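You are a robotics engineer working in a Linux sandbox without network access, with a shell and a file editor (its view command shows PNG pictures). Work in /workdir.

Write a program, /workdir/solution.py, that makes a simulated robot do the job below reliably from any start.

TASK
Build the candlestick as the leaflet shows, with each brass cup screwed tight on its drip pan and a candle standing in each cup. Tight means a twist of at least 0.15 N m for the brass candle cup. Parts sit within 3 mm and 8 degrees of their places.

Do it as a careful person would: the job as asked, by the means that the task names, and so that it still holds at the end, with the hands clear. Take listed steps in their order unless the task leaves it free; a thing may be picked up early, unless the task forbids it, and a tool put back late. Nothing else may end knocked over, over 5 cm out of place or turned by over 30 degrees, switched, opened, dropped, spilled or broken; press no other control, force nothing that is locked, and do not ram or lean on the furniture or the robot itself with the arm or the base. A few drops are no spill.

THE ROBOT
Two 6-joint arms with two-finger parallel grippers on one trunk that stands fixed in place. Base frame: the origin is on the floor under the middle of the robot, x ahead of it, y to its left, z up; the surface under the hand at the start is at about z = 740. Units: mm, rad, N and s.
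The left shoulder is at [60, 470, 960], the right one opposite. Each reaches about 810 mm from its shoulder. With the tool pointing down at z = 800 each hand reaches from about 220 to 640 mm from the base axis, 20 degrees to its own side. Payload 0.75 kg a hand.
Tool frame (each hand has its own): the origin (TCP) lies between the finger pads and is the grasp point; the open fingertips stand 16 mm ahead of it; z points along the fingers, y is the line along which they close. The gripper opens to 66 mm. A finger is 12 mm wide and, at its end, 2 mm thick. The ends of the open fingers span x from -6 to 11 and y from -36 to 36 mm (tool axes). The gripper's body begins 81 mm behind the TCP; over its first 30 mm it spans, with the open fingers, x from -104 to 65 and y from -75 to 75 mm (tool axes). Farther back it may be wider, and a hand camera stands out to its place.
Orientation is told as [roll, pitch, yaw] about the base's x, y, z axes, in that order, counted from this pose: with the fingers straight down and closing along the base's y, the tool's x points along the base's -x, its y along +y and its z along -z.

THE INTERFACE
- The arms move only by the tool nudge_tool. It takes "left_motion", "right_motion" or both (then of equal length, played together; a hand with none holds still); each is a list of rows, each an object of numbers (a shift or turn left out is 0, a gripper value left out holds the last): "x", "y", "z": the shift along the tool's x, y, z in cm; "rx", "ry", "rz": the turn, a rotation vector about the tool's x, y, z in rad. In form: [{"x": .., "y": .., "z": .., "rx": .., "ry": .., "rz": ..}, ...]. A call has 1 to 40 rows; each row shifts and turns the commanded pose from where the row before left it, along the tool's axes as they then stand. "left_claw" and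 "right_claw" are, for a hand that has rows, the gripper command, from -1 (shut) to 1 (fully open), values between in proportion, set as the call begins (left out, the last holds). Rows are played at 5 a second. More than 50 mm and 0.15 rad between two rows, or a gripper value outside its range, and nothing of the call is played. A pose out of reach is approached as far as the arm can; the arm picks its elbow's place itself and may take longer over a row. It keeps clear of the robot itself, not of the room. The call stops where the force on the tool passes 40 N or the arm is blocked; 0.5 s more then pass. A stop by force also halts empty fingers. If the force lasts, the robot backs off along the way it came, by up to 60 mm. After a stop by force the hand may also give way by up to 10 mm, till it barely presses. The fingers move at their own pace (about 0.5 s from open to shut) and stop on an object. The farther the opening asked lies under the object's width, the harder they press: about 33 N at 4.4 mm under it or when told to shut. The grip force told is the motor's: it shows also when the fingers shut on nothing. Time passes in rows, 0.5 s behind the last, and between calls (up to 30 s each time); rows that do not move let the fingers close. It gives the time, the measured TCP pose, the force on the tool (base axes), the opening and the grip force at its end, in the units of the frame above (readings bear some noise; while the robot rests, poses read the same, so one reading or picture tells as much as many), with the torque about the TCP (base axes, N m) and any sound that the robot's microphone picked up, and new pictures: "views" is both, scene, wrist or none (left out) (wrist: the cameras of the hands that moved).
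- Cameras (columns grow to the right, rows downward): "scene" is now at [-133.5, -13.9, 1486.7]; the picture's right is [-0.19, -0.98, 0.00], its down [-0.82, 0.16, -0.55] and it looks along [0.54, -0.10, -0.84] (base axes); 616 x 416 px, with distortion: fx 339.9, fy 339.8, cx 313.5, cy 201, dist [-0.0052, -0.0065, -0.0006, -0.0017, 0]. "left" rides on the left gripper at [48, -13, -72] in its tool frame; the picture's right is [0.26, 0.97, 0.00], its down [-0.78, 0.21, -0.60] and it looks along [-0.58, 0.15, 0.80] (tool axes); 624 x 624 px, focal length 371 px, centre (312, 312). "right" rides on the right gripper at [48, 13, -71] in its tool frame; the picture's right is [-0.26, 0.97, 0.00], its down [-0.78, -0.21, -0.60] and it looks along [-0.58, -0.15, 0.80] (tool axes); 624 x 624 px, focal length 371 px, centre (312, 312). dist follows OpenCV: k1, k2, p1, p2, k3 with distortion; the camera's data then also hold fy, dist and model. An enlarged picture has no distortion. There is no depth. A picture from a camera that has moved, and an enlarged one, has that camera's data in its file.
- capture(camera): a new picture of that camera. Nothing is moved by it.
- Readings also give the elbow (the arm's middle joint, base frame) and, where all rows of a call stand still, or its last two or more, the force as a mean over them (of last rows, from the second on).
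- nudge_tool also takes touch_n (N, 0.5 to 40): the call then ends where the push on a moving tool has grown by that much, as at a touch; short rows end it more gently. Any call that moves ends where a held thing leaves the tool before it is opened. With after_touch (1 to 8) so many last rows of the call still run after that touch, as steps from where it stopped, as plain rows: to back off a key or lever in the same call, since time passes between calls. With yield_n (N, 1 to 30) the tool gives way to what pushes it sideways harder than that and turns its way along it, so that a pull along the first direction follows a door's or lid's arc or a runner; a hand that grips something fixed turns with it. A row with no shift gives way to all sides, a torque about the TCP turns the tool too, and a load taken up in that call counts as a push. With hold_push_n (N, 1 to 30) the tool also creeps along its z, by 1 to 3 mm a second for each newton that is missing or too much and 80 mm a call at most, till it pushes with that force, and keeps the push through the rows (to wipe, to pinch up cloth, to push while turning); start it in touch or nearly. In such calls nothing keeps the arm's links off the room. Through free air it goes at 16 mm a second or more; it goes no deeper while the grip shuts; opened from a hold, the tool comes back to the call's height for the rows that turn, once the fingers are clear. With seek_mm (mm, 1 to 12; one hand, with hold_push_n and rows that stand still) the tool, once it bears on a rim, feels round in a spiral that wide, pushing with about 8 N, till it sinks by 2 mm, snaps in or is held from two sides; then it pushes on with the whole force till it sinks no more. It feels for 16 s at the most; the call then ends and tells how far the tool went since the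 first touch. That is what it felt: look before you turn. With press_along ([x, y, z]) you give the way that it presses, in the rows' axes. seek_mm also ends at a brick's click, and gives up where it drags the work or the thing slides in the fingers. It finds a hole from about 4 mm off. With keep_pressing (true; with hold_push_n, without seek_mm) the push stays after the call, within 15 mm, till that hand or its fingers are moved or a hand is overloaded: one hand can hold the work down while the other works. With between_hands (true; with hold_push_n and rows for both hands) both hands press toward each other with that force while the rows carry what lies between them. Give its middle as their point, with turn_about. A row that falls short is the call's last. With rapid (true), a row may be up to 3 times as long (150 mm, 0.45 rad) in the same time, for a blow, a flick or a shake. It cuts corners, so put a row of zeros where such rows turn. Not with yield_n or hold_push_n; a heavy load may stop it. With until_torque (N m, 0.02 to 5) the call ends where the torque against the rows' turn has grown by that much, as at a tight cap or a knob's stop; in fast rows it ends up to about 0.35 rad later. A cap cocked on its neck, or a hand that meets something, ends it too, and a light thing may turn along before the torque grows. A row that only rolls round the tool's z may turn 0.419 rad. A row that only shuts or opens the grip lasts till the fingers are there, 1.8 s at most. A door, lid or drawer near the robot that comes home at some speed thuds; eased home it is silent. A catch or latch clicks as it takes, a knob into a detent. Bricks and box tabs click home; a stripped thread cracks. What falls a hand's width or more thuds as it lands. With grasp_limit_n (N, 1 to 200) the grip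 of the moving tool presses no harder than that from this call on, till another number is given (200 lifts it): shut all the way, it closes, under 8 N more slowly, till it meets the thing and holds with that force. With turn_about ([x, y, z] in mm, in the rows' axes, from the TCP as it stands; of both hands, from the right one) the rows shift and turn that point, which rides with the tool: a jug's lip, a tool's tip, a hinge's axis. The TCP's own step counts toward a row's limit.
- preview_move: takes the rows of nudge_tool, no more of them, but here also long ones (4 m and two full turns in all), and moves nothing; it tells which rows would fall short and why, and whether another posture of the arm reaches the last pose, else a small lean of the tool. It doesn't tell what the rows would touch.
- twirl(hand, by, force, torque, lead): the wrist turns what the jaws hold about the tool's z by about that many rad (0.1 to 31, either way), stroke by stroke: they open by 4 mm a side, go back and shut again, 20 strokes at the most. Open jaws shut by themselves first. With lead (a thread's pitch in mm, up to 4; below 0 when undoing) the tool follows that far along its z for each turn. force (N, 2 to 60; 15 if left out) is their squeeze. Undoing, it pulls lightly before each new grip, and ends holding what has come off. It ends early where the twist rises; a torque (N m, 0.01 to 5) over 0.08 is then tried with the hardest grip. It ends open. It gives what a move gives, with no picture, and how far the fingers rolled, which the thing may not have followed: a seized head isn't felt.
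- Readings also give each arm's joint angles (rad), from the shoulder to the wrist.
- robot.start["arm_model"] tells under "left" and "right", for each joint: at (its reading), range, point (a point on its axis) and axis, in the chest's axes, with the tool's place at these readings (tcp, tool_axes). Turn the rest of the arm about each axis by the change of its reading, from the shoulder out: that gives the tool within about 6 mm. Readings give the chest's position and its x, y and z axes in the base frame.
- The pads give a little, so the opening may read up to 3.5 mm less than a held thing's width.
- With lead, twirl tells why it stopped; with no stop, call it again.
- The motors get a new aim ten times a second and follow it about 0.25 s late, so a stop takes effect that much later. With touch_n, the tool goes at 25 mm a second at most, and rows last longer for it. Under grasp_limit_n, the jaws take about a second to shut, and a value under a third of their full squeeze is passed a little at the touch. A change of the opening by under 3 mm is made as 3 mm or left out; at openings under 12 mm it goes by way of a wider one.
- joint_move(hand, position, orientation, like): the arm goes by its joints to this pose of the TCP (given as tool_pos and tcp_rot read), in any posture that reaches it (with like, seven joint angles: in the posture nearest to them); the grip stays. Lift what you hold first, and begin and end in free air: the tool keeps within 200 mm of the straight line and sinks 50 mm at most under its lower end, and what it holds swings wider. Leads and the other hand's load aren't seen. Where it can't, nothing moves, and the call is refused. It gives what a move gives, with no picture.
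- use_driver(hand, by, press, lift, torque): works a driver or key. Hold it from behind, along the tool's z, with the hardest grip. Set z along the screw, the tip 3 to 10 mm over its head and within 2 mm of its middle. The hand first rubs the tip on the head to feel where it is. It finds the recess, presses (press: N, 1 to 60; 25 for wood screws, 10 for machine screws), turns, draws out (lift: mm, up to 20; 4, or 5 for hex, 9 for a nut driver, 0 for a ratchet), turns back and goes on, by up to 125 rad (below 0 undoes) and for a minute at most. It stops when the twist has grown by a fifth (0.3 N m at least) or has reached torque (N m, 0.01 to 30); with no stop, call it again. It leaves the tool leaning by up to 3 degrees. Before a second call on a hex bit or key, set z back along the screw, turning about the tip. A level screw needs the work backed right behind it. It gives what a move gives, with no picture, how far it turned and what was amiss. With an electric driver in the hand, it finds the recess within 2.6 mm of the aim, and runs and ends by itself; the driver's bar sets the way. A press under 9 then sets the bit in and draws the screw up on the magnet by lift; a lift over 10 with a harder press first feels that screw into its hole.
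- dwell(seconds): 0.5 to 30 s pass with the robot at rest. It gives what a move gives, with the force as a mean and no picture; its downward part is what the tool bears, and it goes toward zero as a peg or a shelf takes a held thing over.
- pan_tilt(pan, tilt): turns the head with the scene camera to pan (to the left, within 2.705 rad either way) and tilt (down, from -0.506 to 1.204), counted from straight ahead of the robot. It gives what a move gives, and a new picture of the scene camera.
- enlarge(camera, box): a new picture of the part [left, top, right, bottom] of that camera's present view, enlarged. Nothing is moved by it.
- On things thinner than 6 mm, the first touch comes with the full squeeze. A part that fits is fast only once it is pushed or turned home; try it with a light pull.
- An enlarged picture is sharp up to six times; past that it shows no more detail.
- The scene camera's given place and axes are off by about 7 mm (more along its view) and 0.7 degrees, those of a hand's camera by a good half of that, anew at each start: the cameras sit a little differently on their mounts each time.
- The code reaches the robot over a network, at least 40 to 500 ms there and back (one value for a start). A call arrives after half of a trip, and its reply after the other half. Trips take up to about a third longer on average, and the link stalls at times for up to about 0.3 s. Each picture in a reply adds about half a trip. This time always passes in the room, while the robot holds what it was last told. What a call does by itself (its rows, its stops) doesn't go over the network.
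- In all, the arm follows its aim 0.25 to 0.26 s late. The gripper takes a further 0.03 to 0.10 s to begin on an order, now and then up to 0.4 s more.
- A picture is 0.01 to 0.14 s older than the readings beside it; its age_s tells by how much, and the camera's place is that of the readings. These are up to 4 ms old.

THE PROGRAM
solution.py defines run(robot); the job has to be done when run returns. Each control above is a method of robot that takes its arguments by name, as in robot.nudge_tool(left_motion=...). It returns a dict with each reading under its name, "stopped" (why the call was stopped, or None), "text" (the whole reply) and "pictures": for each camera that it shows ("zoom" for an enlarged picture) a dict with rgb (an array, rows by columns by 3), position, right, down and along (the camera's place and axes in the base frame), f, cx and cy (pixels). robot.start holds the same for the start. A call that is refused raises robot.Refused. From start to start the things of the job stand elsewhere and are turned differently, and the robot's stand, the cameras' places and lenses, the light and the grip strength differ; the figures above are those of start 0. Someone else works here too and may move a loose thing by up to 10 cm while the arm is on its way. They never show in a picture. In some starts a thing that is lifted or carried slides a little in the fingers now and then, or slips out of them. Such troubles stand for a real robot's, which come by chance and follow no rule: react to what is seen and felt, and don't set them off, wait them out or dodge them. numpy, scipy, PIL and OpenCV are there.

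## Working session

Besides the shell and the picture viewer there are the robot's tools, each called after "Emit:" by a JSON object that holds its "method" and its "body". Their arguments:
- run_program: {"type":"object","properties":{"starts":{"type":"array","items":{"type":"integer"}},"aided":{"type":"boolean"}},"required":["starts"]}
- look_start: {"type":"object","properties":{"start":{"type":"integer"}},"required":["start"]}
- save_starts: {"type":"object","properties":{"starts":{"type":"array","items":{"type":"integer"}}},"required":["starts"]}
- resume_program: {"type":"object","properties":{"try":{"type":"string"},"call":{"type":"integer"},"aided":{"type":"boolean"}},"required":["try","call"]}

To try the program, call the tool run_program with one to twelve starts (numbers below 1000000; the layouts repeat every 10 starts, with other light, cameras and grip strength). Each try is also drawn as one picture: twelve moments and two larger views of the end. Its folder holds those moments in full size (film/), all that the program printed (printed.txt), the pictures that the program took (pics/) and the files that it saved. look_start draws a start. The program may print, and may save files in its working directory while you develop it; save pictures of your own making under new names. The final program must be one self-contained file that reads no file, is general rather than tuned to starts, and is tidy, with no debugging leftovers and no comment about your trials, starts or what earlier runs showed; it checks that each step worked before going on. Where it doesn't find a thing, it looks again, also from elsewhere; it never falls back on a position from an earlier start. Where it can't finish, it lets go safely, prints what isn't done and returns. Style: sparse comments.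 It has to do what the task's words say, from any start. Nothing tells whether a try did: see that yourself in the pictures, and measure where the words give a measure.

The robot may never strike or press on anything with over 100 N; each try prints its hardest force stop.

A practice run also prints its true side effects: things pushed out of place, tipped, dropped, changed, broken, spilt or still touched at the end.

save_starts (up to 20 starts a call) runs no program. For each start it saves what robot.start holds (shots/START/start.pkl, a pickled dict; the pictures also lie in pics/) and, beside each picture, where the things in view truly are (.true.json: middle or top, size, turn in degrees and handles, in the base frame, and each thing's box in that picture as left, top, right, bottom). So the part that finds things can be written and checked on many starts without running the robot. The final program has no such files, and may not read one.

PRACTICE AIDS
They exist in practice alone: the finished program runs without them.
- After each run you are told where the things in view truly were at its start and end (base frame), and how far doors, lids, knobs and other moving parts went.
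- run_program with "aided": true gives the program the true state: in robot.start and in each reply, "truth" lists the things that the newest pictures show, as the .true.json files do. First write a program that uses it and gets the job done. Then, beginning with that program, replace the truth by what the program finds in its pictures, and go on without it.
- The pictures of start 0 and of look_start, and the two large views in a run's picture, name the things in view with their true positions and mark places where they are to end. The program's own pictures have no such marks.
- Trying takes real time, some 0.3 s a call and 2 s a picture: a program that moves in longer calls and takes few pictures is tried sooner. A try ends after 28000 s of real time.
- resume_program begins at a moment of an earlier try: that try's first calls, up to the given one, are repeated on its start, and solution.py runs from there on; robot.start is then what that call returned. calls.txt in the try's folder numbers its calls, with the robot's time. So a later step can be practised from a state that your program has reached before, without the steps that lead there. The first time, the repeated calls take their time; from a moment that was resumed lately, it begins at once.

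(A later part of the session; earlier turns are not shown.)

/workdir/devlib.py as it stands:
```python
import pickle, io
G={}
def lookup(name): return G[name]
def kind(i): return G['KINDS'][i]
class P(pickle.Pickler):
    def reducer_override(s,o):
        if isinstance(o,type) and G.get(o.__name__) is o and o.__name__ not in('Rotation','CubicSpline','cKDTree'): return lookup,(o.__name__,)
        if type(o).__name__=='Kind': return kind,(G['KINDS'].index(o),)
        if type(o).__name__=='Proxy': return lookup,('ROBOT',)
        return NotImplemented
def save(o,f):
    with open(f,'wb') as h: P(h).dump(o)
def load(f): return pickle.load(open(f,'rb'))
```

```bash
cd /workdir; cat dev/l_job.py dev/z_dev.py
```

```text
# ---------------------------------------------------------------- the job

class Job(Planner):
    def __init__(self, robot):
        super().__init__(robot)
        self.inspected = set()

    def begin(self):
        for hand in self.hands:
            lifted = hand.line(hand.T, raised(hand, hand.T, 1050))
            hand.follow(np.vstack([lifted, hand.solve(self.parking(hand))]))
            self.parked.add(hand.name)
        view = self.overview()
        colours = Colours(view)
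        self.adopt(view, self.scene, colours=colours)
        self.map_ground(view, colours)
        for hand in self.hands:
            self.calibrate(hand)
        if self.lost():
            self.search()
            view = self.survey()
            self.map_ground(view, Colours(view))

    def calibrate(self, hand):
        side, checks = np.sign(SHOULDER[hand.name][1]), 0
        for x, y, turn, lean in ((400, 130, 0.0, 0.0), (420, 280, 1.3, -0.35), (400, 200, -1.5, -0.4)):
            X = np.array([x, side * y, 985.0])
            goal = frame(X, rot_z(heading(X - SHOULDER[hand.name]) + side * turn) @ rot_y(lean) @ DOWNWARD)
            self.travel(hand, raised(hand, goal, 985), 44, look=True)
            checks += self.check_fingers(hand, View.of(hand.reply["pictures"][hand.name]))
            self.look(hand)
        if not checks:
            raise Trouble("the %s camera does not see its fingers" % hand.name)

    # -- finding what is lost

    def survey(self):
        """Checks the loose parts with the scene camera, and looks for the lost ones."""
        for hand in self.hands:
            self.park(hand)
        view, before = self.overview(), self.foot.T
        for part in self.loose() + [self.foot] * self.foot.known:
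            fit = self.measure(view, self.scene, part, least=0.4)
            part.known = fit.points < 25 or fit.share > 0.25
        self.adopt(view, self.scene, anyhow=True)
        self.keep_turn(before)
        for slot in self.slots[-5:]:
            if slot.done and self.foot.known:
                slot.done = self.measure(view, self.scene, slot.part, least=0.4).share > 0.25 or slot in self.inspected
        self.doubtful = False
        return view

    def keep_turn(self, T):
        """Of the foot's four like turns, takes the one nearest to T."""
        quarter = np.pi / 2 * np.round(heading(self.foot.T[:3, :3].T @ T[:3, 0]) / (np.pi / 2))
        if quarter and self.foot.known:
            self.foot.lay(self.foot.T @ frame(R=rot_z(quarter)), 2.0, 0.05)

    def peer(self, X, turn=0.0):
        """Brings a hand's camera over the point; gives that hand."""
        hand = min(self.hands, key=lambda h: reach_of(h, X))
        az = heading(X - SHOULDER[hand.name]) + turn
        above = frame(X * (1, 1, 0) - 80 * flat(az) + UP * TABLE, rot_z(az) @ DOWNWARD)
        self.travel(hand, raised(hand, above, 1010 if self.slots[-5].part else 960), 66, look=True)
        return hand

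    def search(self):
        last = [p.middle for p in self.lost() if p.T[2, 3] > 0]
        self.survey()
        places = [(X, turn) for turn in (0, 1.2) for X in last] + [(self.foot.middle, turn) for turn in (-1.2, 1.2) if self.foot.known]
        for X, turn in places + [(X, 0) for X in grid((620, 460, 300), (-330, -110, 110, 330), [TABLE])]:
            if self.lost():
                hand = self.peer(X, turn)
                self.look(hand)
                self.adopt(self.view, hand.camera, True, np.clip([X[:2] - 220, X[:2] + 220], *BENCH))
        if self.lost():
            raise Trouble("the %s is not found" % self.lost()[0].kind.name)

    # -- working through the leaflet

    def drag(self, hand, way):
        grip = inv(self.foot.local)
        hand.follow(np.vstack([hand.line(a @ grip, b @ grip) for a, b in zip(way, way[1:])]), 0.3, free=False)
        for _ in range(3):
            miss = (way[-1] - self.foot.T)[:3, 3] * (1, 1, 0)
            if norm(miss) > 4:
                hand.step(hand.solve(shifted(hand.T, miss)) - hand.q)
        self.leave(hand)

    def check_site(self):
        """Decides whether the foot stays where it stands, and else where it is to go."""
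        if self.site is not None and norm((self.foot.T - self.site)[:2, 3]) < (15 if self.slots[0].done else 25):
            self.keep_turn(self.site)
            if self.slots[0].done or all(self.screwers(self.foot.T).values()) and self.rehearse(self.foot.T, standing=True) < np.inf:
                self.site, self.slots[0].done = self.foot.T, True
        elif self.slots[1].part:
            self.site = self.foot.T
        elif self.site is None or self.slots[0].done:
            self.slots[0].done = False
            self.choose_site()

    def inspect(self, slot):
        """Looks closely at a part that may not sit in its place, and finishes it or gives it up as loose."""
        part = slot.part
        self.inspected.add(slot)
        for turn in (0.0, 0.9, -0.9):
            part.loosen(variances(0.5, 0.5, 2, 0.02, 0.02, 0))
            hand = self.peer(part.middle, turn)
            if self.look(hand, part):
                break
        else:
            self.lose(self.unmount(slot), "is not on the candlestick")
        if part.kind is CUP and norm((inv(slot.local) @ part.local)[:2, 3]) < 2.5:
            hand = min(self.screwers(self.foot.T)[slot] or self.hands, key=lambda h: reach_of(h, part.middle))
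            over = apply(part.T, UP * (CUP.height + 32))
            self.travel(hand, frame(over, rot_z(heading(over - SHOULDER[hand.name])) @ DOWNWARD), 40)
            self.tighten(hand, slot)
        elif slot.seated():
            slot.done = True
        else:
            self.unmount(slot)

    def carry_out(self, move):
        hand, part, slot = move.hand, move.part, move.slot
        if not self.pick(hand, part, move.grasp):
            self.unrest += 0.3
            return
        if part is self.foot:
            self.drag(hand, move.goal)
        elif slot is None:
            self.set_down(hand, move.goal)
        else:
            try:
                (self.screw_on if part.kind is CUP else self.fit_on)(hand, slot, move.goal)
            finally:
                if not part.known and norm((part.T - slot.T)[:2, 3]) < 12:
                    self.mount(part, slot, move.goal)
        self.unrest = 0.0

    def step(self):
        """Does the next piece of work; false when all is done."""
        for hand in self.hands:
            if self.unrest and hand.name not in self.parked:
                self.recover(hand)
        if self.lost() or self.doubtful:
            self.search()
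        for slot in self.slots[1:]:
            if slot.part and not slot.done:
                self.inspect(slot)
        if all(slot.done for slot in self.slots):
            self.survey()
            return not all(slot.done for slot in self.slots)
        self.ground.refresh(self.scene.T)
        self.check_site()
        move = self.plan()
        if not move:
            self.site = self.site if self.slots[0].done else None
            self.doubtful = True
            raise Trouble("no way is found to go on")
        self.carry_out(move)
        return True

    def recover(self, hand):
        """Frees a hand after a mishap; what it still holds goes back where it came from."""
        if hand.held is self.foot:
            self.leave(hand)
        if hand.held:
            hand.grip(0)
            self.feel_hold(hand)
        self.retreat(hand)
        if hand.held:
            self.set_down(hand, hand.origin)

    def work(self):
        for _ in range(130):
            try:
                if not self.step():
                    return
            except Trouble as trouble:
                print("Trying again: %s." % trouble)
                self.unrest += 1
                if self.unrest > 9:
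                    raise

    def finish(self):
        """Sets down what is still held, takes the hands away and tells what is not done."""
        for hand in self.hands:
            for _ in range(3 * (hand.name not in self.parked and self.ground is not None)):
                try:
                    self.recover(hand)
                    self.park(hand)
                    break
                except Trouble as trouble:
                    print("While clearing the hands: %s." % trouble)
        missing = [slot.kind.name for slot in self.slots[1:] if not slot.done]
        print("Not done: %s." % ", ".join(missing) if missing else "The candlestick is built.")


def run(robot):
    job = Job(robot)
    try:
        job.begin()
        job.work()
    except (Trouble, robot.Refused) as trouble:
        print("Stopping: %s." % trouble)
    job.finish()

# ================= DEV =================
import sys, os, time, pickle, traceback, builtins
sys.path.insert(0,'/workdir')
import devlib
devlib.G=globals()
np.set_printoptions(suppress=True,linewidth=200,precision=1)
LOG=open('log.txt','w',buffering=1)
def print(*a): builtins.print(f'[{ROBOT.n} {ROBOT.t:.0f}]',*a,file=LOG)
class Proxy:
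    def __init__(s,r): s.r=r; s.start=r.start; s.Refused=r.Refused; s.n=RESUME[1] if RESUME else 0; s.t=r.start.get('time_s',0); s.truth=r.start.get('truth',[])
    def __getattr__(s,name):
        f=getattr(s.r,name)
        def call(**k):
            r=f(**k); s.n+=1; s.t=r.get('time_s',s.t)
            if r.get('truth'): s.truth=r['truth']
            extra=[l for l in r['text'].split('\n') if not l.startswith(('left','right','chest','head','time_s'))]
            if extra and name not in('enlarge','capture','pan_tilt') and any('picture' not in l and 'torque grew' not in l for l in extra): print('  TEXT',name,' | '.join(extra)[:700])
            return r
        return call
def truth_of(p):
    key={'foot':'candlestick foot','candle':'beeswax','cup':'cup','long arm':'long','short arm':'short'}.get(p.kind.name,p.kind.name)
    ts=[t for t in ROBOT.truth if key in t['name']]
    if not ts: return None
    t=min(ts,key=lambda t:norm(np.array(t['centre'])-p.middle))
    return t if norm(np.array(t['centre'])-p.middle)<45 else None
def overlay(job,hand,name):
    v=job.view; img=(255*(v.rgb/255.)**0.7).astype(np.uint8)
    for p,f in job.fits.items():
        line=Outline(v,[(p.kind.shape,f.T)]+overlapping(v,p.kind.shape,f.T,job.bodies(hand.camera,p)),1,5)
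        for q in line.uv: cv2.circle(img,(int(q[0]*16),int(q[1]*16)),14,(0,255,0) if f.believed else (255,0,0),-1,cv2.LINE_AA,4)
    cv2.putText(img,name,(4,16),0,.6,(255,255,0),2); cv2.imwrite(f'o{name}.jpg',img[...,::-1])
def wrap_method(cls,name,after=None,before=None):
    f=getattr(cls,name)
    def g(self,*a,**k):
        if before: before(self,*a,**k)
        r=f(self,*a,**k)
        if after: after(self,r,*a,**k)
        return r
    setattr(cls,name,g)
def before_look(job,hand,*sought):
    job.prior={p:inv(hand.T)@p.T for p in sought}
    pic=hand.reply.get('pictures',{}).get(hand.name)
    if KEEP and pic is not None:
        h,g=job.__dict__.pop('view',None),job.ground; job.ground=None; job.fits=None; w=job.wide; job.wide=None
        other=[(o,o.reply) for o in job.hands if o is not hand]
        for o,r in other: o.reply={k:v for k,v in r.items() if k!='pictures'}
        devlib.save((job,hand,sought),f'k{ROBOT.n}.pkl'); job.ground=g; job.wide=w
def after_look(job,r,hand,*sought):
    out=[]
    for p,f in job.fits.items():
        s=f"{p.kind.name[:3]}{f.share:.2f}{'' if f.believed else '!'}"
        if p in sought:
            d=untwist(inv(job.prior[p])@inv(hand.T)@p.T); R=p.T[:3,:3]; s+=f"/{f.count} d{R@d[:3]} r{np.degrees(R@d[3:])}"
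            t=truth_of(p)
            if t and TRUTH: s+=f" e{p.middle-t['centre']}"+(f"y{np.degrees(wrap(heading(p.T[:3,0])-np.radians(t['yaw']),2*np.pi/p.kind.symmetry)):.0f}" if p.kind.symmetry else '')+(f"t{t['tilt']}" if t['tilt'] not in(0,90) else '')
        out.append(s)
    print('  look',hand.name[0],' '.join(out)); overlay(job,hand,str(ROBOT.n))
wrap_method(Eyes,'look',after_look,before_look)
MOVES=open('moves.txt','w',buffering=1)
def before_follow(h,*a,**k): h.q0=h.q.copy(); h.side0=h.side.copy()
def after_follow(h,r,path,pace=1,opening=None,look=False,free=True):
    if free: builtins.print(HANDS.index(h.name),KINDS.index(h.held.kind) if h.held else -1,pace,*h.side0,*h.side,*np.r_[h.q0,h.q,backward(h.name,h.command),path[-1]].round(5),file=MOVES)
    if VERBOSE:
        d=untwist(inv(h.pose(np.array(path[-1])))@h.T); print('    mv',h.name[0],h.T[:3,3],'miss',h.T[:3,:3]@d[:3],'F',np.array(h.reply[h.name+'_ft_force']),'w',h.width,'' if free else 'contact')
wrap_method(Hand,'follow',after_follow,before_follow)
wrap_method(Hand,'grip',lambda h,r,*a,**k:print('  grip',a[0],'->',r,h.reply[h.name+'_grip_force']))
def before_sink(h,point,target,*a,**k): h.dbg=[target-apply(h.T,point)]; h.dbgp=(point,target)
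STEPF=open('steps.txt','w',buffering=1)
def before_step(h,dq,**k): h.q0=h.q.copy(); h.side0=h.side.copy(); h.u0=backward(h.name,h.command)
def after_step(h,r,dq,**k):
    builtins.print(ROBOT.n,HANDS.index(h.name),KINDS.index(h.held.kind) if h.held else -1,*h.side0,*h.side,*np.r_[h.q0,h.q,h.u0,backward(h.name,h.command),dq].round(5),file=STEPF)
    if getattr(h,'dbgp',None): h.dbg.append(h.dbgp[1]-apply(h.T,h.dbgp[0]))
def after_sink(h,r,*a,**k): print('  sink',r,' '.join('%.1f,%.1f,%.1f'%tuple(-m) for m in h.dbg),'Fz',h.reply[h.name+'_ft_force'][2]); h.dbgp=None
wrap_method(Hand,'sink',after_sink,before_sink); wrap_method(Hand,'step',after_step,before_step)
wrap_method(Skills,'pick',None,lambda j,h,p,g:print('PICK',h.name,p.kind.name,'rest',rest_of(p.T),p.middle,'open',g.opening,'tilt',round(np.degrees(np.arccos(np.clip(-(p.T@g.G)[2,2],-1,1)))),'q',h.solve(p.T@g.G)))
wrap_method(Hand,'roll',lambda h,r,a,*x,**k:print('  roll',round(a,2),'->',h.q[5].round(2),'M',round(h.felt_twist(),2),(h.reply['stopped'] or '')[:12]))
wrap_method(Skills,'screw_on',None,lambda j,h,s,sp:print('SCREW',s.T[:3,3]))
wrap_method(Skills,'set_down',None,lambda j,h,g:print('DOWN',g[:3,3],'rest',rest_of(g)))
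wrap_method(Skills,'fit_on',None,lambda j,h,s,sp:print('FIT',s.kind.name,s.T[:3,3]))
wrap_method(Skills,'height_over',lambda j,r,p,s:print('  height',round(r,1),'lateral',apply(inv(s.T),p.T[:3,3])[:2]))
wrap_method(Skills,'settle',lambda j,r,h,s:print('  seated',(lambda e:(e[:3],np.degrees(e[3:])))(untwist(inv(s.local)@s.part.local))))
wrap_method(Job,'inspect',None,lambda j,s:print('INSPECT',s.kind.name,s.T[:3,3]))
wrap_method(Job,'recover',None,lambda j,h:print('RECOVER',h.name,h.held and h.held.kind.name))
wrap_method(Job,'peer',None,lambda j,X,*a:print('PEER',X,a))
wrap_method(Planner,'rehearse',lambda j,r,site,*a,**k:print('  rehearse',site[:2,3],round(np.degrees(heading(site[:3,0]))),round(r,0),f'cpu {time.process_time():.0f}'))
wrap_method(Eyes,'check_fingers',lambda j,r,h,v:print('  fingers',r,inv(h.camera.local)[:3,3]))
wrap_method(Job,'choose_site',lambda j,r:print('SITE',j.site[:2,3],round(np.degrees(heading(j.site[:3,0])))))
wrap_method(Job,'calibrate',lambda j,r,h:print('  bias',1000*h.linkage.bias[:6],h.linkage.bias[6:],'flange',h.flange.local[:3,3]))
wrap_method(Eyes,'adopt',lambda j,r,*a,**k:print('  adopt: unknown',[p.kind.name for p in j.parts if not p.known]))
def after_overview(job,v): cv2.imwrite(f's{ROBOT.n}.jpg',v.rgb[...,::-1]); pickle.dump((v.rgb,v.f,v.c,v.T),open(f's{ROBOT.n}.pkl','wb'))
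wrap_method(Eyes,'overview',after_overview)
class Enough(BaseException): pass
def checkpoint(job):
    job.view=job.fits=None
    for h in job.hands: h.reply={k:v for k,v in h.reply.items() if k!='pictures'}
    job.wide._layers=None; devlib.save(job,f'c{ROBOT.n}.pkl'); print('STEP',f'cpu {time.process_time():.0f}')
    job.steps=getattr(job,'steps',0)+1
    if job.steps>STEPS: raise Enough()
wrap_method(Job,'step',None,checkpoint)
def run(robot):
    global ROBOT
    ROBOT=Proxy(robot); job=None
    try:
        try:
            if RESUME:
                job=devlib.load(f'/workdir/runs/{RESUME[0]}/c{RESUME[1]}.pkl'); job.steps=0
            else:
                job=Job(ROBOT); job.begin()
            main(job)
        except Trouble as e: print('Stopping:',e)
        job.finish()
    except Enough: pass
    except BaseException:
        print(traceback.format_exc()[-1200:])
    builtins.print('calls',ROBOT.n,'cpu',round(time.process_time()),'undone',sum(not s.done for s in job.slots))
def main(job): job.work()
```

```bash
cd /workdir; cat dev/d_edges.py dev/e_find.py
```

```text
# ---------------------------------------------------------------- pictures and edge fitting

class View:
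    """A picture as brightness and yellowness, with the lens and the camera's frame."""

    def __init__(self, rgb, f, cx, cy, T):
        self.rgb, self.f, self.c, self.T = rgb, f, np.array([cx, cy]), T
        self.h, self.w = rgb.shape[:2]
        self._layers = None

    @classmethod
    def of(cls, pic):
        T = frame(pic["position"], np.stack([pic["right"], pic["down"], pic["along"]], 1))
        T[:3, :3] = Rotation.from_matrix(T[:3, :3]).as_matrix()
        return cls(np.ascontiguousarray(pic["rgb"][..., :3]), pic["f"], pic["cx"] - 0.5, pic["cy"] - 0.5, T)

    @classmethod
    def stitched(cls, pics, f):
        tiles = [cls.of(pic) for pic in pics]
        low = np.min([-v.c / v.f for v in tiles], 0)
        size = ((np.max([([v.w, v.h] - v.c) / v.f for v in tiles], 0) - low) * f).astype(int)
        rgb = np.zeros((size[1], size[0], 3), np.uint8)
        for v in tiles:
            M = np.c_[np.eye(2) * f / v.f, -f * (low + v.c / v.f)]
            cv2.warpAffine(v.rgb, M, tuple(size), rgb, cv2.INTER_LINEAR, cv2.BORDER_TRANSPARENT)
        return cls(rgb, f, *(-low * f), tiles[0].T)

    @property
    def layers(self):
        if self._layers is None:
            c = cv2.GaussianBlur(self.rgb.astype(np.float32), (0, 0), 0.7)
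            self._layers = cv2.transform(c, np.float32([[0.33, 0.42, 0.25], [0.6, 0.4, -1.0]]))
        return self._layers

    def pixel(self, P):
        return self.c + self.f * P[..., :2] / np.maximum(P[..., 2:], 5.0)

    def project(self, X):
        return self.pixel(apply(inv(self.T), X))

    def ray(self, uv):
        d = (np.asarray(uv, float) - self.c) / self.f
        return np.concatenate([d, np.ones(d.shape[:-1] + (1,))], -1) @ self.T[:3, :3].T

    def on_plane(self, uv, z):
        d = self.ray(uv)
        return self.T[:3, 3] + d * (z - self.T[2, 3]) / d[..., 2:]

    def inside(self, uv, rim=3):
        return (uv[..., 0] > rim) & (uv[..., 0] < self.w - 1 - rim) & (uv[..., 1] > rim) & (uv[..., 1] < self.h - 1 - rim)

    def silhouette(self, bodies, scale=1.0, corner=(0, 0), size=None):
        mask = np.zeros(size or (round(self.h * scale), round(self.w * scale)), np.uint8)
        for shape, T in bodies:
            P = apply(T, shape.V)
            uv = np.round(np.clip((self.pixel(P) + 0.5) * scale - 0.5 - corner, -9000, 9000) * 8).astype(np.int32)
            for a, b, stuff in shape.pieces:
                if P[a:b, 2].min() > 5 or stuff == BLACK:
                    cv2.fillConvexPoly(mask, cv2.convexHull(uv[a:b]), 1, cv2.LINE_8, 3)
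        return mask

    def sample(self, uv, image=None):
        uv = np.asarray(uv, np.float32)
        image = self.layers if image is None else image
        out = cv2.remap(image, uv.reshape(len(uv), -1, 2), None, cv2.INTER_LINEAR, borderMode=cv2.BORDER_REPLICATE)
        return out.reshape(uv.shape[:-1] + image.shape[2:])


class Outline:
    """Points on the visible edges of bodies (shape, frame in the camera); the first `count` bodies give points."""

    def __init__(self, view, bodies, count, step=5.0, margin=2.0):
        polygons, halves = [], {}
        for k, (shape, T) in enumerate(bodies):
            P = apply(T, shape.V)
            uv = view.pixel(P)
            first = len(polygons)
            for a, b, stuff in shape.pieces:
                ok = P[a:b, 2].min() > 5 or stuff == BLACK
                hull = a + cv2.convexHull(uv[a:b].astype(np.float32), returnPoints=False)[:, 0]
                polygons.append((k, hull, uv[hull], stuff, norm(P[a:b].mean(0)), -1, ok))
            eye = inv(T)[:3, 3]
            for a, b, piece, side, half, finest in shape.loops if k < count else ():
                middle = shape.V[a:b].mean(0)
                sight = eye - middle
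                if side * sight[2] > 0.25 * norm(sight) and polygons[first + piece][6] and view.f > finest * norm(sight):
                    loop = np.arange(a, b)
                    if cv2.contourArea(uv[loop].astype(np.float32), True) < 0:
                        loop = loop[::-1]
                    halves[len(polygons)] = half * (shape.V[loop] - middle) @ sight >= 0
                    polygons.append((k, loop, uv[loop], LINE, 0.0, first + piece, True))
        self.label = np.full((view.h, view.w), -1, np.int16)
        for i in sorted(range(len(polygons)), key=lambda i: -polygons[i][4]):
            if polygons[i][5] < 0 and polygons[i][6]:
                corners = np.round(np.clip(polygons[i][2], -9000, 9000) * 8).astype(np.int32)
                cv2.fillConvexPoly(self.label, corners, i, cv2.LINE_8, 3)
        rows = []
        for i, (k, index, uv, stuff, _, host, ok) in enumerate(polygons):
            if k >= count or not ok:
                continue
            side = np.roll(uv, -1, 0) - uv
            size = np.maximum(np.hypot(*side.T), 1e-6)
            arc = np.r_[0, np.cumsum(size)]
            s = np.arange(step / 2, min(arc[-1], 4000), step)
            j = np.searchsorted(arc, s) - 1
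            if i in halves:
                s, j = s[halves[i][j]], j[halves[i][j]]
            mix = (s - arc[j]) / size[j]
            rows.append(np.c_[uv[j] + side[j] * mix[:, None], side[j, 1] / size[j], -side[j, 0] / size[j],
                              index[j], np.roll(index, -1)[j], mix, np.full((len(s), 4), (k, stuff, i, host))])
        rows = np.vstack(rows) if rows else np.zeros((0, 11))
        rows = rows[view.inside(rows[:, :2], margin + 3)]
        stuffs = np.array([p[3] for p in polygons] + [-1])
        owners = np.array([p[0] for p in polygons] + [-1])

        def label_at(offset):
            at = np.round(rows[:, :2] + offset * rows[:, 2:4]).astype(int)
            return self.label[at[:, 1], at[:, 0]]

        inner, outer, rim = label_at(-1.5), label_at(margin), label_at(0.9)
        body, stuff, piece, host = rows[:, 7:].T.astype(int)
        shown = (owners[inner] == body) & (stuffs[inner] == stuff) & (label_at(0) >= 0)
        behind = np.array([p[4] for p in polygons] + [1e9])
        dark = np.isin(stuffs, (IRON, BLACK))
        clear = lambda j: (j < 0) | ((behind[j] > behind[piece]) & (stuffs[j] != stuff) & ~(dark[j] & dark[piece]))
        keep = np.where(host < 0, shown & clear(outer) & (clear(rim) | (rim == piece)), (inner == host) & (outer == host))
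        if bodies[0][0].stuff == IRON and len(rows):
            light, yellow = view.sample(rows[:, :2] - 2 * rows[:, 2:4]).T
            keep &= yellow < 0.55 * (light + 10)
        rows = rows[keep]
        self.owner = owners
        self.uv, self.normal = rows[:, :2], rows[:, 2:4]
        self.a, self.b, self.mix = rows[:, 4].astype(int), rows[:, 5].astype(int), rows[:, 6:7]
        self.body, self.stuff = rows[:, 7].astype(int), rows[:, 8].astype(int)
        self.X = np.zeros((len(rows), 3))
        for k in range(count):
            m = self.body == k
            V = bodies[k][0].V
            self.X[m] = V[self.a[m]] * (1 - self.mix[m]) + V[self.b[m]] * self.mix[m]


def edge_strength(inner, outer, stuff):
    """How well the step from the inner to the outer colour suits an edge of that stuff."""
    level = 0.5 * (inner[..., 0] + outer[..., 0]) + 25
    light = (outer[..., 0] - inner[..., 0]) / level
    yellow = (inner[..., 1] - outer[..., 1]) / level
    stuff = stuff.reshape((-1,) + (1,) * (light.ndim - 1))
    dark = np.hypot(np.maximum(light, -0.35 * light), 0.8 * np.minimum(yellow, 0))
    gold = np.hypot(np.maximum(yellow, 0), 0.35 * light)
    return np.where((stuff == BRASS) | (stuff == WAX), gold,
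                    np.where((stuff == LINE) | (stuff == STEEL), np.hypot(light, 0.7 * yellow), dark))


def best_shift(view, line, reach):
    """The shift of the whole outline, in pixels, that puts it on edges, and how well it does."""
    pick = np.unique(np.linspace(0, len(line.uv) - 1, 140).astype(int))
    stride = max(1.5, reach / 20)
    grid = np.arange(-reach, reach + 0.1, stride)
    shifts = np.stack(np.meshgrid(grid, grid), -1).reshape(-1, 2)
    shifts = shifts[np.hypot(*shifts.T) <= reach]
    at = line.uv[pick, None] + shifts
    off = line.normal[pick, None] * max(1.5, 0.8 * stride)
    strength = edge_strength(view.sample(at - off), view.sample(at + off), line.stuff[pick])
    score = (strength / (strength + 0.15) * view.inside(at)).mean(0) * (1 - 0.12 * (shifts ** 2).sum(1) / reach ** 2)
    return shifts[np.argmax(score)], float(score.max())


def find_edges(view, line, reach):
    """For each outline point: how far along its normal the edge lies, and a weight."""
    steps = np.arange(-int(reach) - 2, int(reach) + 3)
    at = line.uv[:, None] + line.normal[:, None] * steps[:, None]
    side = line.normal[:, None, ::-1] * [-1.3, 1.3]
    strip = (view.sample(at - side) + view.sample(at) + view.sample(at + side)) / 3
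    strength = edge_strength(strip[:, :-2], strip[:, 2:], line.stuff)
    slope = np.linalg.norm((strip[:, 2:] - strip[:, :-2]) * np.float32([1, 0.7]), axis=2)
    peak = (slope[:, 1:-1] >= slope[:, :-2]) & (slope[:, 1:-1] >= slope[:, 2:])
    merit = strength[:, 1:-1] / (strength[:, 1:-1] + 0.25) * peak * np.exp(-0.5 * (steps[2:-2] / (0.7 * reach)) ** 2)
    j = merit.argmax(1) + 1
    i = np.arange(len(j))
    before, here, after = slope[i, j - 1], slope[i, j], slope[i, j + 1]
    offset = steps[j + 1] + np.clip(0.5 * (before - after) / np.minimum(before - 2 * here + after, -1e-6), -0.5, 0.5)
    weight = np.clip((strength[i, j] - 0.035) / 0.12, 0, 1) * peak[i, j - 1]
    return offset, weight


def edge_rows(view, line, frames):
    """Change of each point's normal offset with a small move (shift, turn) of its body in its own axes."""
    J = np.zeros((len(line.uv), 6))
    for k, T in enumerate(frames):
        m = line.body == k
        P = apply(T, line.X[m])
        n = line.normal[m]
        g = view.f / P[:, 2:] * np.c_[n, -(n * P[:, :2]).sum(1) / P[:, 2]] @ T[:3, :3]
        J[m] = np.c_[g, np.cross(line.X[m], g)]
    return J


class Fit:
    """Frame T of a rigid group in the camera; H and v say what the edges alone tell about a small move from it."""

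    def __init__(self, T, H, v, count, points):
        self.T, self.H, self.v, self.count, self.points = T, H, v, count, points
        self.share, self.believed = count / max(points, 1), False


def fit_edges(view, group, T, prior, hiding=(), search=0.0, reaches=(7, 5, 3, 2.5, 2)):
    """Fits a group [(shape, frame in the group)] whose frame in the camera is near T; prior is a 6 x 6 information matrix."""
    start = T

    def outline(T):
        return Outline(view, [(s, T @ F) for s, F in group] + list(hiding), len(group), step)

    size = max(norm(apply(F, s.middle)) * 0.3 + s.radius for s, F in group) * view.f / max(T[2, 3], 40)
    step = float(np.clip(size / 18, 2.5, 7))
    grain = float(np.clip(0.35 * view.f / norm(T[:3, 3]), 1, 1.7)) if group[0][0].stuff != BLACK else 1.0
    for index, reach in enumerate(((None,) if search else ()) + tuple(reaches)):
        line = outline(T)
        if len(line.uv) < 10:
            return Fit(start, np.zeros((6, 6)), np.zeros(6), 0, 0)
        for k, (_, F) in enumerate(group):
            line.X[line.body == k] = apply(F, line.X[line.body == k])
        line.body[:] = 0
        J = edge_rows(view, line, [T])
        if reach is None:
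            offset = line.normal @ best_shift(view, line, search)[0]
            weight, reach = np.ones(len(offset)), 1e3
        else:
            reach *= grain
            offset, weight = find_edges(view, line, reach)
        moved, move = untwist(inv(start) @ T), np.zeros(6)
        noise = max(0.6, 0.3 * min(reach, 6)) * np.sqrt(max(1.0, len(offset) / 40))
        for scale in (1.0, 0.5, 0.35, 0.35):
            w = weight / (1 + ((offset - J @ move) / (scale * reach)) ** 2) ** 2 / noise ** 2
            H, v = (J.T * w) @ J, (J.T * w) @ offset
            move = np.linalg.solve(H + prior, v - prior @ moved)
        T = T @ twist(move)
    good = (np.abs(offset - J @ move) < grain) & (weight > 0.3)
    return Fit(T, H, v - H @ move, int(good.sum()), len(good))


def spread(*sigmas):
    return np.diag(1 / np.array(sigmas, float) ** 2)

# ---------------------------------------------------------------- finding parts on the table

BENCH = np.array([[190.0, -520.0], [830.0, 620.0]])
UPRIGHT, LYING, UPSIDE_DOWN = range(3)


def on_bench(X, rim=0.0):
    return ((X[..., :2] > BENCH[0] + rim) & (X[..., :2] < BENCH[1] - rim)).all(-1)


def resting(kind, rest, xy=(0, 0), yaw=0.0):
    """Frame of a part that rests on the table with its middle over xy."""
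    R = rot_z(yaw) @ (np.eye(3), rot_x(-np.pi / 2), rot_x(np.pi))[rest]
    middle = R @ kind.shape.middle
    z = kind.side - middle[2] if rest == LYING else -(kind.shape.V @ R[2]).min()
    return frame((xy[0] - middle[0], xy[1] - middle[1], TABLE + z), R)


def rest_of(T):
    return UPRIGHT if T[2, 2] > 0.7 else UPSIDE_DOWN if T[2, 2] < -0.7 else LYING


def rests_of(kind, anyhow):
    if not anyhow:
        return [LYING if kind is CUP else UPRIGHT]
    return [UPRIGHT] + [LYING] * bool(kind.side) + [UPSIDE_DOWN] * (kind in (PAN, CUP))


def yaw_of(T):
    return heading(T[:3, 2]) - np.pi / 2 if rest_of(T) == LYING else heading(T[:3, 0])


def rested(kind, T):
    return resting(kind, rest_of(T), apply(T, kind.shape.middle), yaw_of(T))


def in_own_axes(T, sigmas):
    """Covariance of a small move of T, given sigmas along and about the axes that T is told in."""
    R = np.kron(np.eye(2), T[:3, :3])
    return R.T @ np.diag(np.square(sigmas)) @ R


class Colours:
    """Maps of how dark, how yellow and how much like the bare table each pixel is."""

    def __init__(self, view):
        rgb = cv2.GaussianBlur(view.rgb, (0, 0), 0.8).astype(np.float32)
        light, yellow, red = cv2.split(cv2.transform(rgb, np.float32([[0.33, 0.42, 0.25], [0.6, 0.4, -1], [1, -1, 0]])))
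        yellow, red = yellow / (light + 10), red / (light + 10)
        uv = np.stack(np.meshgrid(np.arange(0, view.w, 6), np.arange(0, view.h, 6)), -1)
        top = on_bench(view.on_plane(uv, TABLE), 70) & (view.ray(uv)[..., 2] < 0) & (light[::6, ::6] > 45)
        level, tint, flush = np.log(light[::6, ::6] + 1), yellow[::6, ::6], red[::6, ::6]
        top |= top.sum() < 50
        grey = top & (tint < np.percentile(tint[top], 40) + 0.08)
        x, y = uv[..., 0] / view.w - 0.5, uv[..., 1] / view.h - 0.5
        terms = np.stack([x * 0 + 1, x, y, x * x, x * y, y * y], -1)
        base = np.full(level.shape, np.percentile(level[grey], 60))
        for band in (0.3, 0.22, 0.16):
            use = grey & (np.abs(level - base) < band)
            A = terms[use]
            base = terms @ np.linalg.solve(A.T @ A + np.diag([1e-6, 1, 1, 3, 3, 3]), A.T @ level[use])
        self.light = light / cv2.resize(np.exp(base).astype(np.float32), (view.w, view.h))
        yellow, red = yellow - np.median(tint[use]), red - np.median(flush[use])
        self.yellow = np.clip((yellow - 0.16) / 0.2, 0, 1)
        self.dark = np.clip((0.72 - self.light) / 0.25, 0, 1) * (1 - self.yellow)
        size = int(22 * view.f / max(view.T[2, 3] - TABLE, 150) * -view.T[2, 2]) // 2 * 2 + 1
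        self.filled = cv2.morphologyEx(self.dark, cv2.MORPH_CLOSE, np.ones((size, size), np.uint8))
        self.coloured = (yellow > 0.2) | (np.abs(red) > 0.13)
        self.bare = ~self.coloured & (self.light > 0.62) & (self.light < 1.24)

    def of(self, kind):
        return self.filled if kind is PAN else self.dark if kind.shape.stuff == IRON else self.yellow


def yaws_of(kind, rest):
    period = 2 * np.pi if rest == LYING else np.pi if kind.symmetry == 2 else 0
    steps = period * max(kind.shape.radius, 22) / 11
    return np.linspace(0, period, int(steps) + 1, endpoint=False)


def proposals(view, colour, kind, rests, taken, region):
    """Places where the part's silhouette fits the colour map: (score, frame), best first."""
    height = view.T[2, 3] - TABLE
    cell, scale = max(0.15 * height, 25.0), min(1.0, 0.55 * height / view.f)
    small = cv2.resize(colour * (1 - 0.6 * taken), None, fx=scale, fy=scale, interpolation=cv2.INTER_AREA)
    pad = 200
    small = cv2.copyMakeBorder(small, pad, pad, pad, pad, cv2.BORDER_CONSTANT)
    to_small = lambda X: (view.project(X) + 0.5) * scale - 0.5
    camera, found = inv(view.T), []
    for x in np.arange(region[0][0], region[1][0], cell) + cell / 2:
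        for y in np.arange(region[0][1], region[1][1], cell) + cell / 2:
            for rest in rests:
                middle = apply(resting(kind, rest, (x, y)), kind.shape.middle)
                depth = apply(camera, middle)[2]
                if depth < 60 or not view.inside(view.project(middle), -20):
                    continue
                at = to_small(middle)
                reach = np.ceil(np.abs(to_small(middle + square(cell + 8, 0)) - at).max(0)).astype(int)
                half = int(1.25 * kind.shape.radius * view.f * scale / depth) + 4
                corner = np.round(at).astype(int) - half
                low, high = corner - reach + pad, corner + reach + 2 * half + 1 + pad
                window = small[max(low[1], 0):high[1], max(low[0], 0):high[0]]
                if window.shape != tuple(high - low)[::-1] or window.sum() < 25:
                    continue
                for yaw in yaws_of(kind, rest):
                    T = resting(kind, rest, (x, y), yaw)
                    mask = view.silhouette([(kind.shape, camera @ T)], scale, corner, (2 * half + 1,) * 2)
                    if window.sum() < 0.4 * mask.sum():
                        break
                    rim = cv2.dilate(mask, np.ones((5, 5), np.uint8)) - mask
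                    score = cv2.matchTemplate(window, np.float32(mask / mask.sum() - rim / rim.sum()), cv2.TM_CCORR)
                    for j, i in np.argwhere((score > 0.2) & (score == cv2.dilate(score, np.ones((7, 7), np.uint8)))):
                        X = view.on_plane((at + (i, j) - reach + 0.5) / scale - 0.5, middle[2])
                        if np.abs(X - middle).max() < cell / 2 + 6:
                            found.append((float(score[j, i]), shifted(T, X - middle)))
    kept = []
    for score, T in sorted(found, key=lambda f: -f[0]):
        near = [K for _, K in kept if norm(apply(K, kind.shape.middle) - apply(T, kind.shape.middle)) < 14]
        if len(near) < 4 and not any(np.trace(K[:3, :3].T @ T[:3, :3]) > 2.97 for K in near):
            kept.append((score, T))
    return kept


def overlapping(view, shape, T, bodies):
    """Those of the bodies (in the camera's frame) that may touch the shape's outline in the picture."""
    P = apply(T, shape.middle)
    kept = []
    for other, F in bodies:
        Q = apply(F, other.middle)
        apart = np.arccos(np.clip(unit(P) @ unit(Q), -1, 1))
        if apart < 1.15 * (shape.radius / norm(P) + other.radius / norm(Q)) + 0.08 or other.stuff == BLACK:
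            kept.append((other, F))
    return kept


def spheres_at(kind, T):
    return np.c_[apply(T, kind.spheres[:, :3]), kind.spheres[:, 3]]


def gap(A, B):
    """Smallest distance between two sets of spheres."""
    if not len(A) or not len(B):
        return 1e3
    return float((np.linalg.norm(A[:, None, :3] - B[:, :3], axis=2) - A[:, 3:] - B[:, 3]).min())


class Sighting:
    """A proposal fitted to the edges; merit weighs edges met and colour covered."""

    def __init__(self, view, colours, kind, T, bodies):
        camera = inv(view.T)
        hiding = overlapping(view, kind.shape, camera @ T, bodies)
        turning = 0.25 if kind.symmetry or rest_of(T) == LYING else 0.01
        sight = np.r_[T[:3, :3].T @ (T[:3, 3] - view.T[:3, 3]) * 0.02, 0, 0, 0]
        prior = np.linalg.inv(in_own_axes(T, (5, 5, 1.5, 0.012, 0.012, turning)) + np.outer(sight, sight))
        spins = np.arange(4) * np.pi / 8 if kind.symmetry == 4 and rest_of(T) != LYING else (0,)
        reach = max(4.0, 6 * view.f / norm(apply(camera, T[:3, 3])))
        fits = [fit_edges(view, [(kind.shape, np.eye(4))], camera @ T @ frame(R=rot_z(spin)), prior, hiding,
                          1.4 * reach if kind.shape.stuff == IRON else 0, (reach, 0.7 * reach, 3, 2, 2)) for spin in spins]
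        self.kind, self.fit = kind, max(fits, key=lambda f: f.share)
        T = view.T @ self.fit.T
        rest = rest_of(T)
        middle = apply(resting(kind, rest), kind.shape.middle)
        xy = view.on_plane(view.project(apply(T, kind.shape.middle)), middle[2])
        self.T = resting(kind, rest, xy, yaw_of(T))
        line = Outline(view, [(kind.shape, self.fit.T)] + hiding, 1, 3)
        shown = (line.owner[line.label] == 0) & (line.label >= 0)
        if kind.shape.stuff == IRON:
            shown &= colours.yellow < 0.9
        self.fill = float(colours.of(kind)[shown].mean()) if shown.any() else 0.0
        self.seen = shown.sum() / max(view.silhouette([(kind.shape, self.fit.T)]).sum(), 1)
        self.merit = self.fit.share * min(1.0, self.fill / 0.7) * min(1.0, self.seen / 0.7) ** 0.5 * (0.85 if rest == UPSIDE_DOWN else 1)


def leaflet_in(view):
    """The leaflet's frame, from the upper corners of the brightest sheet before the wall."""
    light = view.layers[..., 0]
    band = np.round(view.project(grid([850], range(-250, 250, 5), range(830, 920, 10))))
    paper = np.uint8(light > 0.88 * np.percentile(view.sample(band)[:, 0], 85))
    labels = cv2.connectedComponents(cv2.morphologyEx(paper, cv2.MORPH_CLOSE, np.ones((7, 7), np.uint8)))[1]
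    met = view.sample(band, np.float32(labels)).astype(int)
    uv = cv2.findNonZero(np.uint8(labels == np.bincount(met[met > 0]).argmax()))[:, 0]
    left, right = view.on_plane(uv[(uv @ [[1, -1], [1, 1]]).argmin(0)], TABLE + LEAFLET.height)
    R = rot_z(heading(left - right) - np.pi / 2)
    return frame((left + right) / 2 - R @ LEAFLET.shape.middle * 2, R)


def detect(view, wanted, known, hiding=(), region=BENCH, colours=None):
    """Finds the wanted parts {kind: (how many, rests)} beside the known ones [(kind, frame)]."""
    colours = colours or Colours(view)
    camera, known, found = inv(view.T), list(known), []
    bodies = lambda: [(kind.shape, camera @ T) for kind, T in known] + list(hiding)
    missing = lambda kind: wanted[kind][0] - sum(s.kind is kind for s in found)
    free = lambda kind, T: all(gap(spheres_at(kind, T), spheres_at(*k)) > -7 for k in known)
    for least in (0.72, 0.5):
        taken, sightings = view.silhouette(bodies()).astype(np.float32), []
        for kind, (_, rests) in wanted.items():
            if missing(kind):
                places = [T for _, T in proposals(view, colours.of(kind), kind, rests, taken, region) if free(kind, T)]
                tries = (missing(kind) + 7) * min(4, sum(len(yaws_of(kind, rest)) for rest in rests))
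                sightings += [Sighting(view, colours, kind, T, bodies()) for T in places[:tries]]
        for s in sorted(sightings, key=lambda s: -s.merit):
            if s.merit > least and missing(s.kind) and free(s.kind, s.T):
                found.append(s)
                known.append((s.kind, s.T))
    return found
```

```bash
cd /workdir; ls runs | tail -30; cat lg.sh; grep -n "SCREW" runs/021_start6/log.txt; awk -F'[][ ]' '$2>=520 && $2<=600' runs/021_start6/log.txt | cut -c1-260
```

```text
006_start2
006_start3
006_start4
006_start5
006_start6
006_start7
006_start8
006_start9
007_start6
008_start4
009_start4
010_start0
011_start0
012_start0
013_start0
014_start0
015_start0
016_start0
017_start0
018_start0
019_start0
020_start0
021_start3
021_start6
021_start8
021_start9
022_start3
023_start3
024_start3
025_start3
#!/bin/bash
# brief log
grep -v "  grip\|    mv\|STEP\|roll -" runs/$1/log.txt | sed -E 's/(\] e\[[^]]*\][yt0-9-]*|r\[[^]]*\])( [a-z]{3}[01]\.[0-9]{2}!?)+$/\1/; s/ r\[[^]]*\]//g; s/  +/ /g; s/^\[([0-9]+) [0-9]+\]/\1/; s/sink (True|False) ([^ ]+) .* ([^ ]+ [^ ]+ Fz)/sink \1 \2 .. \3/' | cut -c1-${2:-170}
307:[530 940] SCREW [378.5 124.2 818.8]
373:[599 1072] SCREW [423.2  84.6 818.9]
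418:[648 1176] SCREW [424.4  82.6 819.3]
442:[685 1233] SCREW [426.1  78.4 819.5]
458:[713 1278] SCREW [426.1  78.4 819.5]
495:[749 1358] SCREW [441.2  30.  819.3]
519:[786 1420] SCREW [449.3  27.5 819.3]
565:[848 1542] SCREW [448.3  32.1 819.8]
580:[869 1585] SCREW [333.4 -60.9 867.5]
621:[918 1683] SCREW [336.9 103.1 867.5]
635:[935 1705] SCREW [213.8  33.1 818.7]
678:[986 1806] SCREW [331.4  20.8 886.5]
[520 924]   grip 65 -> 65.1 0.1
[521 926]   look l pan0.82/203 d[-0.3  0.7 -1. ] r[ 0.1 -0.1 -0.2] e[-0.8  5.3  2. ] sho0.45! lon0.85 foo0.97 spa0.00! bal0.00! pan0.88
[522 927]   seated (array([-0.4,  0. , -0.1]), array([ 0.1,  0.1, 60. ]))
[522 927] STEP cpu 50
[522 927] PICK left cup rest 0 [507.2 252.5 757.2] open 43.5 tilt 0 q [-0.5 -0.6  1.2 -0.   0.9  2.4]
[523 931]   look l cup0.74/101 d[ 0.1 -0.  -0. ] r[ 0. -0. -0.] can1.00 cup0.98 pan0.84 lon0.53! foo1.00! bal0.00!
[528 937]   sink True -1.5,-0.6,8.5 -0.7,0.1,3.5 -1.4,0.5,-0.4 -0.7,1.0,-1.8 0.8,0.1,-1.4 Fz 2.9
[529 939]   grip 0 -> 25.7 33.4
[530 940] SCREW [378.5 124.2 818.8]
[532 951]   look l cup0.96/98 d[ 0.2 -0.8  0.5] r[-0.2 -0.  -0.1] lon0.80!/16 d[ 0.2 -0.   0.1] r[ 0.1 -0.  -0. ] e[-0.9  6.2  0.5]y0 foo0.77 pan0.91 can1.00! cup0.84
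[534 954]   look l cup0.99/104 d[ 0.  -0.2  0.2] r[-0.  0. -0.] lon0.92/24 d[ 0.   0.2 -0.1] r[ 0.1  0.1 -0. ] e[-0.8  6.4  0.6]y0 foo0.93 pan0.87 bal0.00! cup0.73 can0.00!
[541 963]   sink True -1.8,0.3,10.3 0.4,0.5,6.4 -0.9,0.7,3.0 -0.3,0.4,0.1 1.4,1.2,-0.2 -1.0,-0.2,-0.8 -1.0,-0.1,-1.0 -1.0,-0.1,-1.2 Fz 1.5
[546 969]   sink True -1.0,-0.1,7.2 0.8,-0.4,6.8 -0.1,-0.9,4.0 0.2,-1.1,2.3 0.2,-1.0,1.0 -0.4,0.3,-1.3 Fz 5.0
[547 973]   roll 5.4 -> 2.7 M 0.03 
[547 973]   look l cup0.98/100 d[-0.   0.   0.4] r[-0.   0.2  0.1] lon0.00! sho0.00! foo0.94 pan0.85 spa0.87! cup0.88 pan0.00!
[547 973]   height 2.9 lateral [-0.1 -0.1]
[548 975]   grip 36 -> 35.9 0.0
[549 978]   roll -5.4 -> -2.69 M -0.04 
[549 978]   look l cup0.98/131 d[-0.3 -0.4 -0.3] r[0.  0.  0.1] lon1.00 foo0.82 pan0.86 cup0.92 can0.00!
[553 984]   sink True 1.8,-3.1,6.9 1.4,-2.4,5.0 0.6,-0.2,2.3 -0.6,-0.3,-0.3 Fz 3.7
[554 985]   grip 0 -> 26.5 33.1
[555 988]   roll 5.4 -> 2.68 M 0.04 
[556 990]   grip 36 -> 36.3 0.0
[557 993]   roll -5.4 -> -2.69 M -0.06 
[557 993]   look l cup0.99/136 d[-0.8 -0.2 -0.5] r[0.1 0.1 0.3] lon0.96 foo0.78 pan0.88 cup0.91 can0.00!
[557 993]   sink True -0.6,1.0,-3.1 Fz 0.8
[558 995]   grip 0 -> 26.1 33.5
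[559 998]   roll 5.4 -> 2.68 M 0.04 
[560 1000]   grip 36 -> 35.5 0.1
[561 1003]   roll -5.4 -> -2.68 M -0.0 
[561 1003]   look l cup0.99/136 d[-0.4 -0.  -1. ] r[-0.1 -0.1  0.3] lon0.96 foo0.79 pan0.86 cup0.94 can0.00!
[561 1003]   sink True -0.6,0.5,-2.8 Fz 1.6
[562 1005]   grip 0 -> 26.5 33.1
[563 1008]   roll 5.39 -> 2.68 M 0.08 
[564 1010]   grip 36 -> 36.3 0.0
[565 1013]   roll -5.39 -> -2.69 M 0.03 
[565 1013]   look l cup0.98/135 d[-0.1  0.4 -0.7] r[ 0.  -0.1  0.2] lon0.96 foo0.83 pan0.86 cup0.93 can0.00!
[565 1013]   sink True 0.3,0.2,-2.7 Fz 0.8
[566 1015]   grip 0 -> 26.1 33.0
[567 1018]   roll 5.39 -> 1.41 M -0.32 stopped in r
[568 1019]   roll 0.09 -> 1.46 M 0.17 
[569 1020]   roll 0.09 -> 1.56 M 0.01 
[570 1021]   roll 0.09 -> 1.66 M -0.09 
[571 1022]   roll 0.09 -> 1.74 M 0.03 
[572 1024]   roll 0.09 -> 1.82 M 0.11 
[573 1025]   TEXT nudge_tool stopped in row 3 (left hand): the held thing left the tool; the commanded pose is now the measured one
[573 1025]   roll 0.09 -> 1.92 M -0.0 stopped in r
[574 1027]   grip 36 -> 35.9 0.0
[575 1030]   roll -4.62 -> -2.68 M -0.03 
[575 1030]   look l cup0.04!/4 d[0.  0.1 0.1] r[ 0. -0.  0.] lon0.10! pan0.04! cup0.91 can0.00!
[579 1035]   sink True 10.3,12.3,-3.6 9.8,8.9,-3.4 4.6,4.9,-3.4 1.7,0.8,-3.4 0.0,-0.0,-3.3 Fz -1.0
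[580 1036]   grip 0 -> 0.0 25.4
[581 1038]   grip 44 -> 43.7 0.1
[582 1039] Trying again: the cup came off its stud.
[582 1039] STEP cpu 51
[582 1039] RECOVER left None
[582 1039] INSPECT cup [376.3 125.4 818.8]
[582 1039] PEER [376.4 125.4 836. ] (0.0,)
[583 1044]   look l cup0.23!/25 d[-0. -0.  0.] r[ 0. -0. -0.] sho0.62! lon0.00! foo0.18! pan0.15! pan0.00! pan0.09! spa0.00!
[583 1044] PEER [376.4 125.4 836. ] (0.9,)
[584 1047]   look l cup0.07!/8 d[ 0. -0. -0.] r[-0. -0. -0.] sho0.00! lon0.03! foo0.00! pan0.09! pan0.26! spa0.06! pan0.00!
[584 1047] PEER [376.4 125.4 836. ] (-0.9,)
[585 1051]   look l cup0.15!/16 d[ 0. -0.  0.] r[-0. -0. -0.] sho0.18! lon0.09! can1.00 foo0.44! pan0.10! pan0.52! pan0.00!
[585 1051] Trying again: the cup is not on the candlestick.
[585 1051] STEP cpu 52
[585 1051] RECOVER left None
[592 1056]   adopt: unknown ['foot']
[592 1056] PEER [376.4 125.4 836. ] (0,)
[593 1061]   look l sho0.22! lon0.09! pan0.17! pan0.00! pan0.14! spa0.00! can1.00
[593 1061]   adopt: unknown []
[593 1061] PICK left cup rest 0 [431.5 203.1 757.2] open 43.5 tilt 0 q [-0.6 -0.7  1.4 -0.   0.8  1.2]
[594 1065]   look l cup0.61/82 d[0.1 0.  0. ] r[-0.  0. -0.] e[-3.5  7.1  0.2] can0.98 lon0.20! sho0.00! pan0.19! foo0.00! cup0.00! spa0.00!
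[597 1069]   sink True -0.7,0.4,9.2 -1.1,1.6,2.7 -0.3,-0.0,-0.6 Fz 2.6
[598 1070]   grip 0 -> 25.7 33.0
[599 1072] SCREW [423.2  84.6 818.9]
[600 1080]   look l cup0.82/83 d[ 0.1 -0.5  0.7] r[-0.4 -0.1 -0. ] e[-1.3  6.9  1.1]t1 lon0.23!/3 d[-0.7  0.5 -0.2] r[-0.  -0.1  1.5] e[-1.6  5.9  0.7]y-8 foo0.84 pan0.19! cup0.00! bal0.00! can0.00!
```

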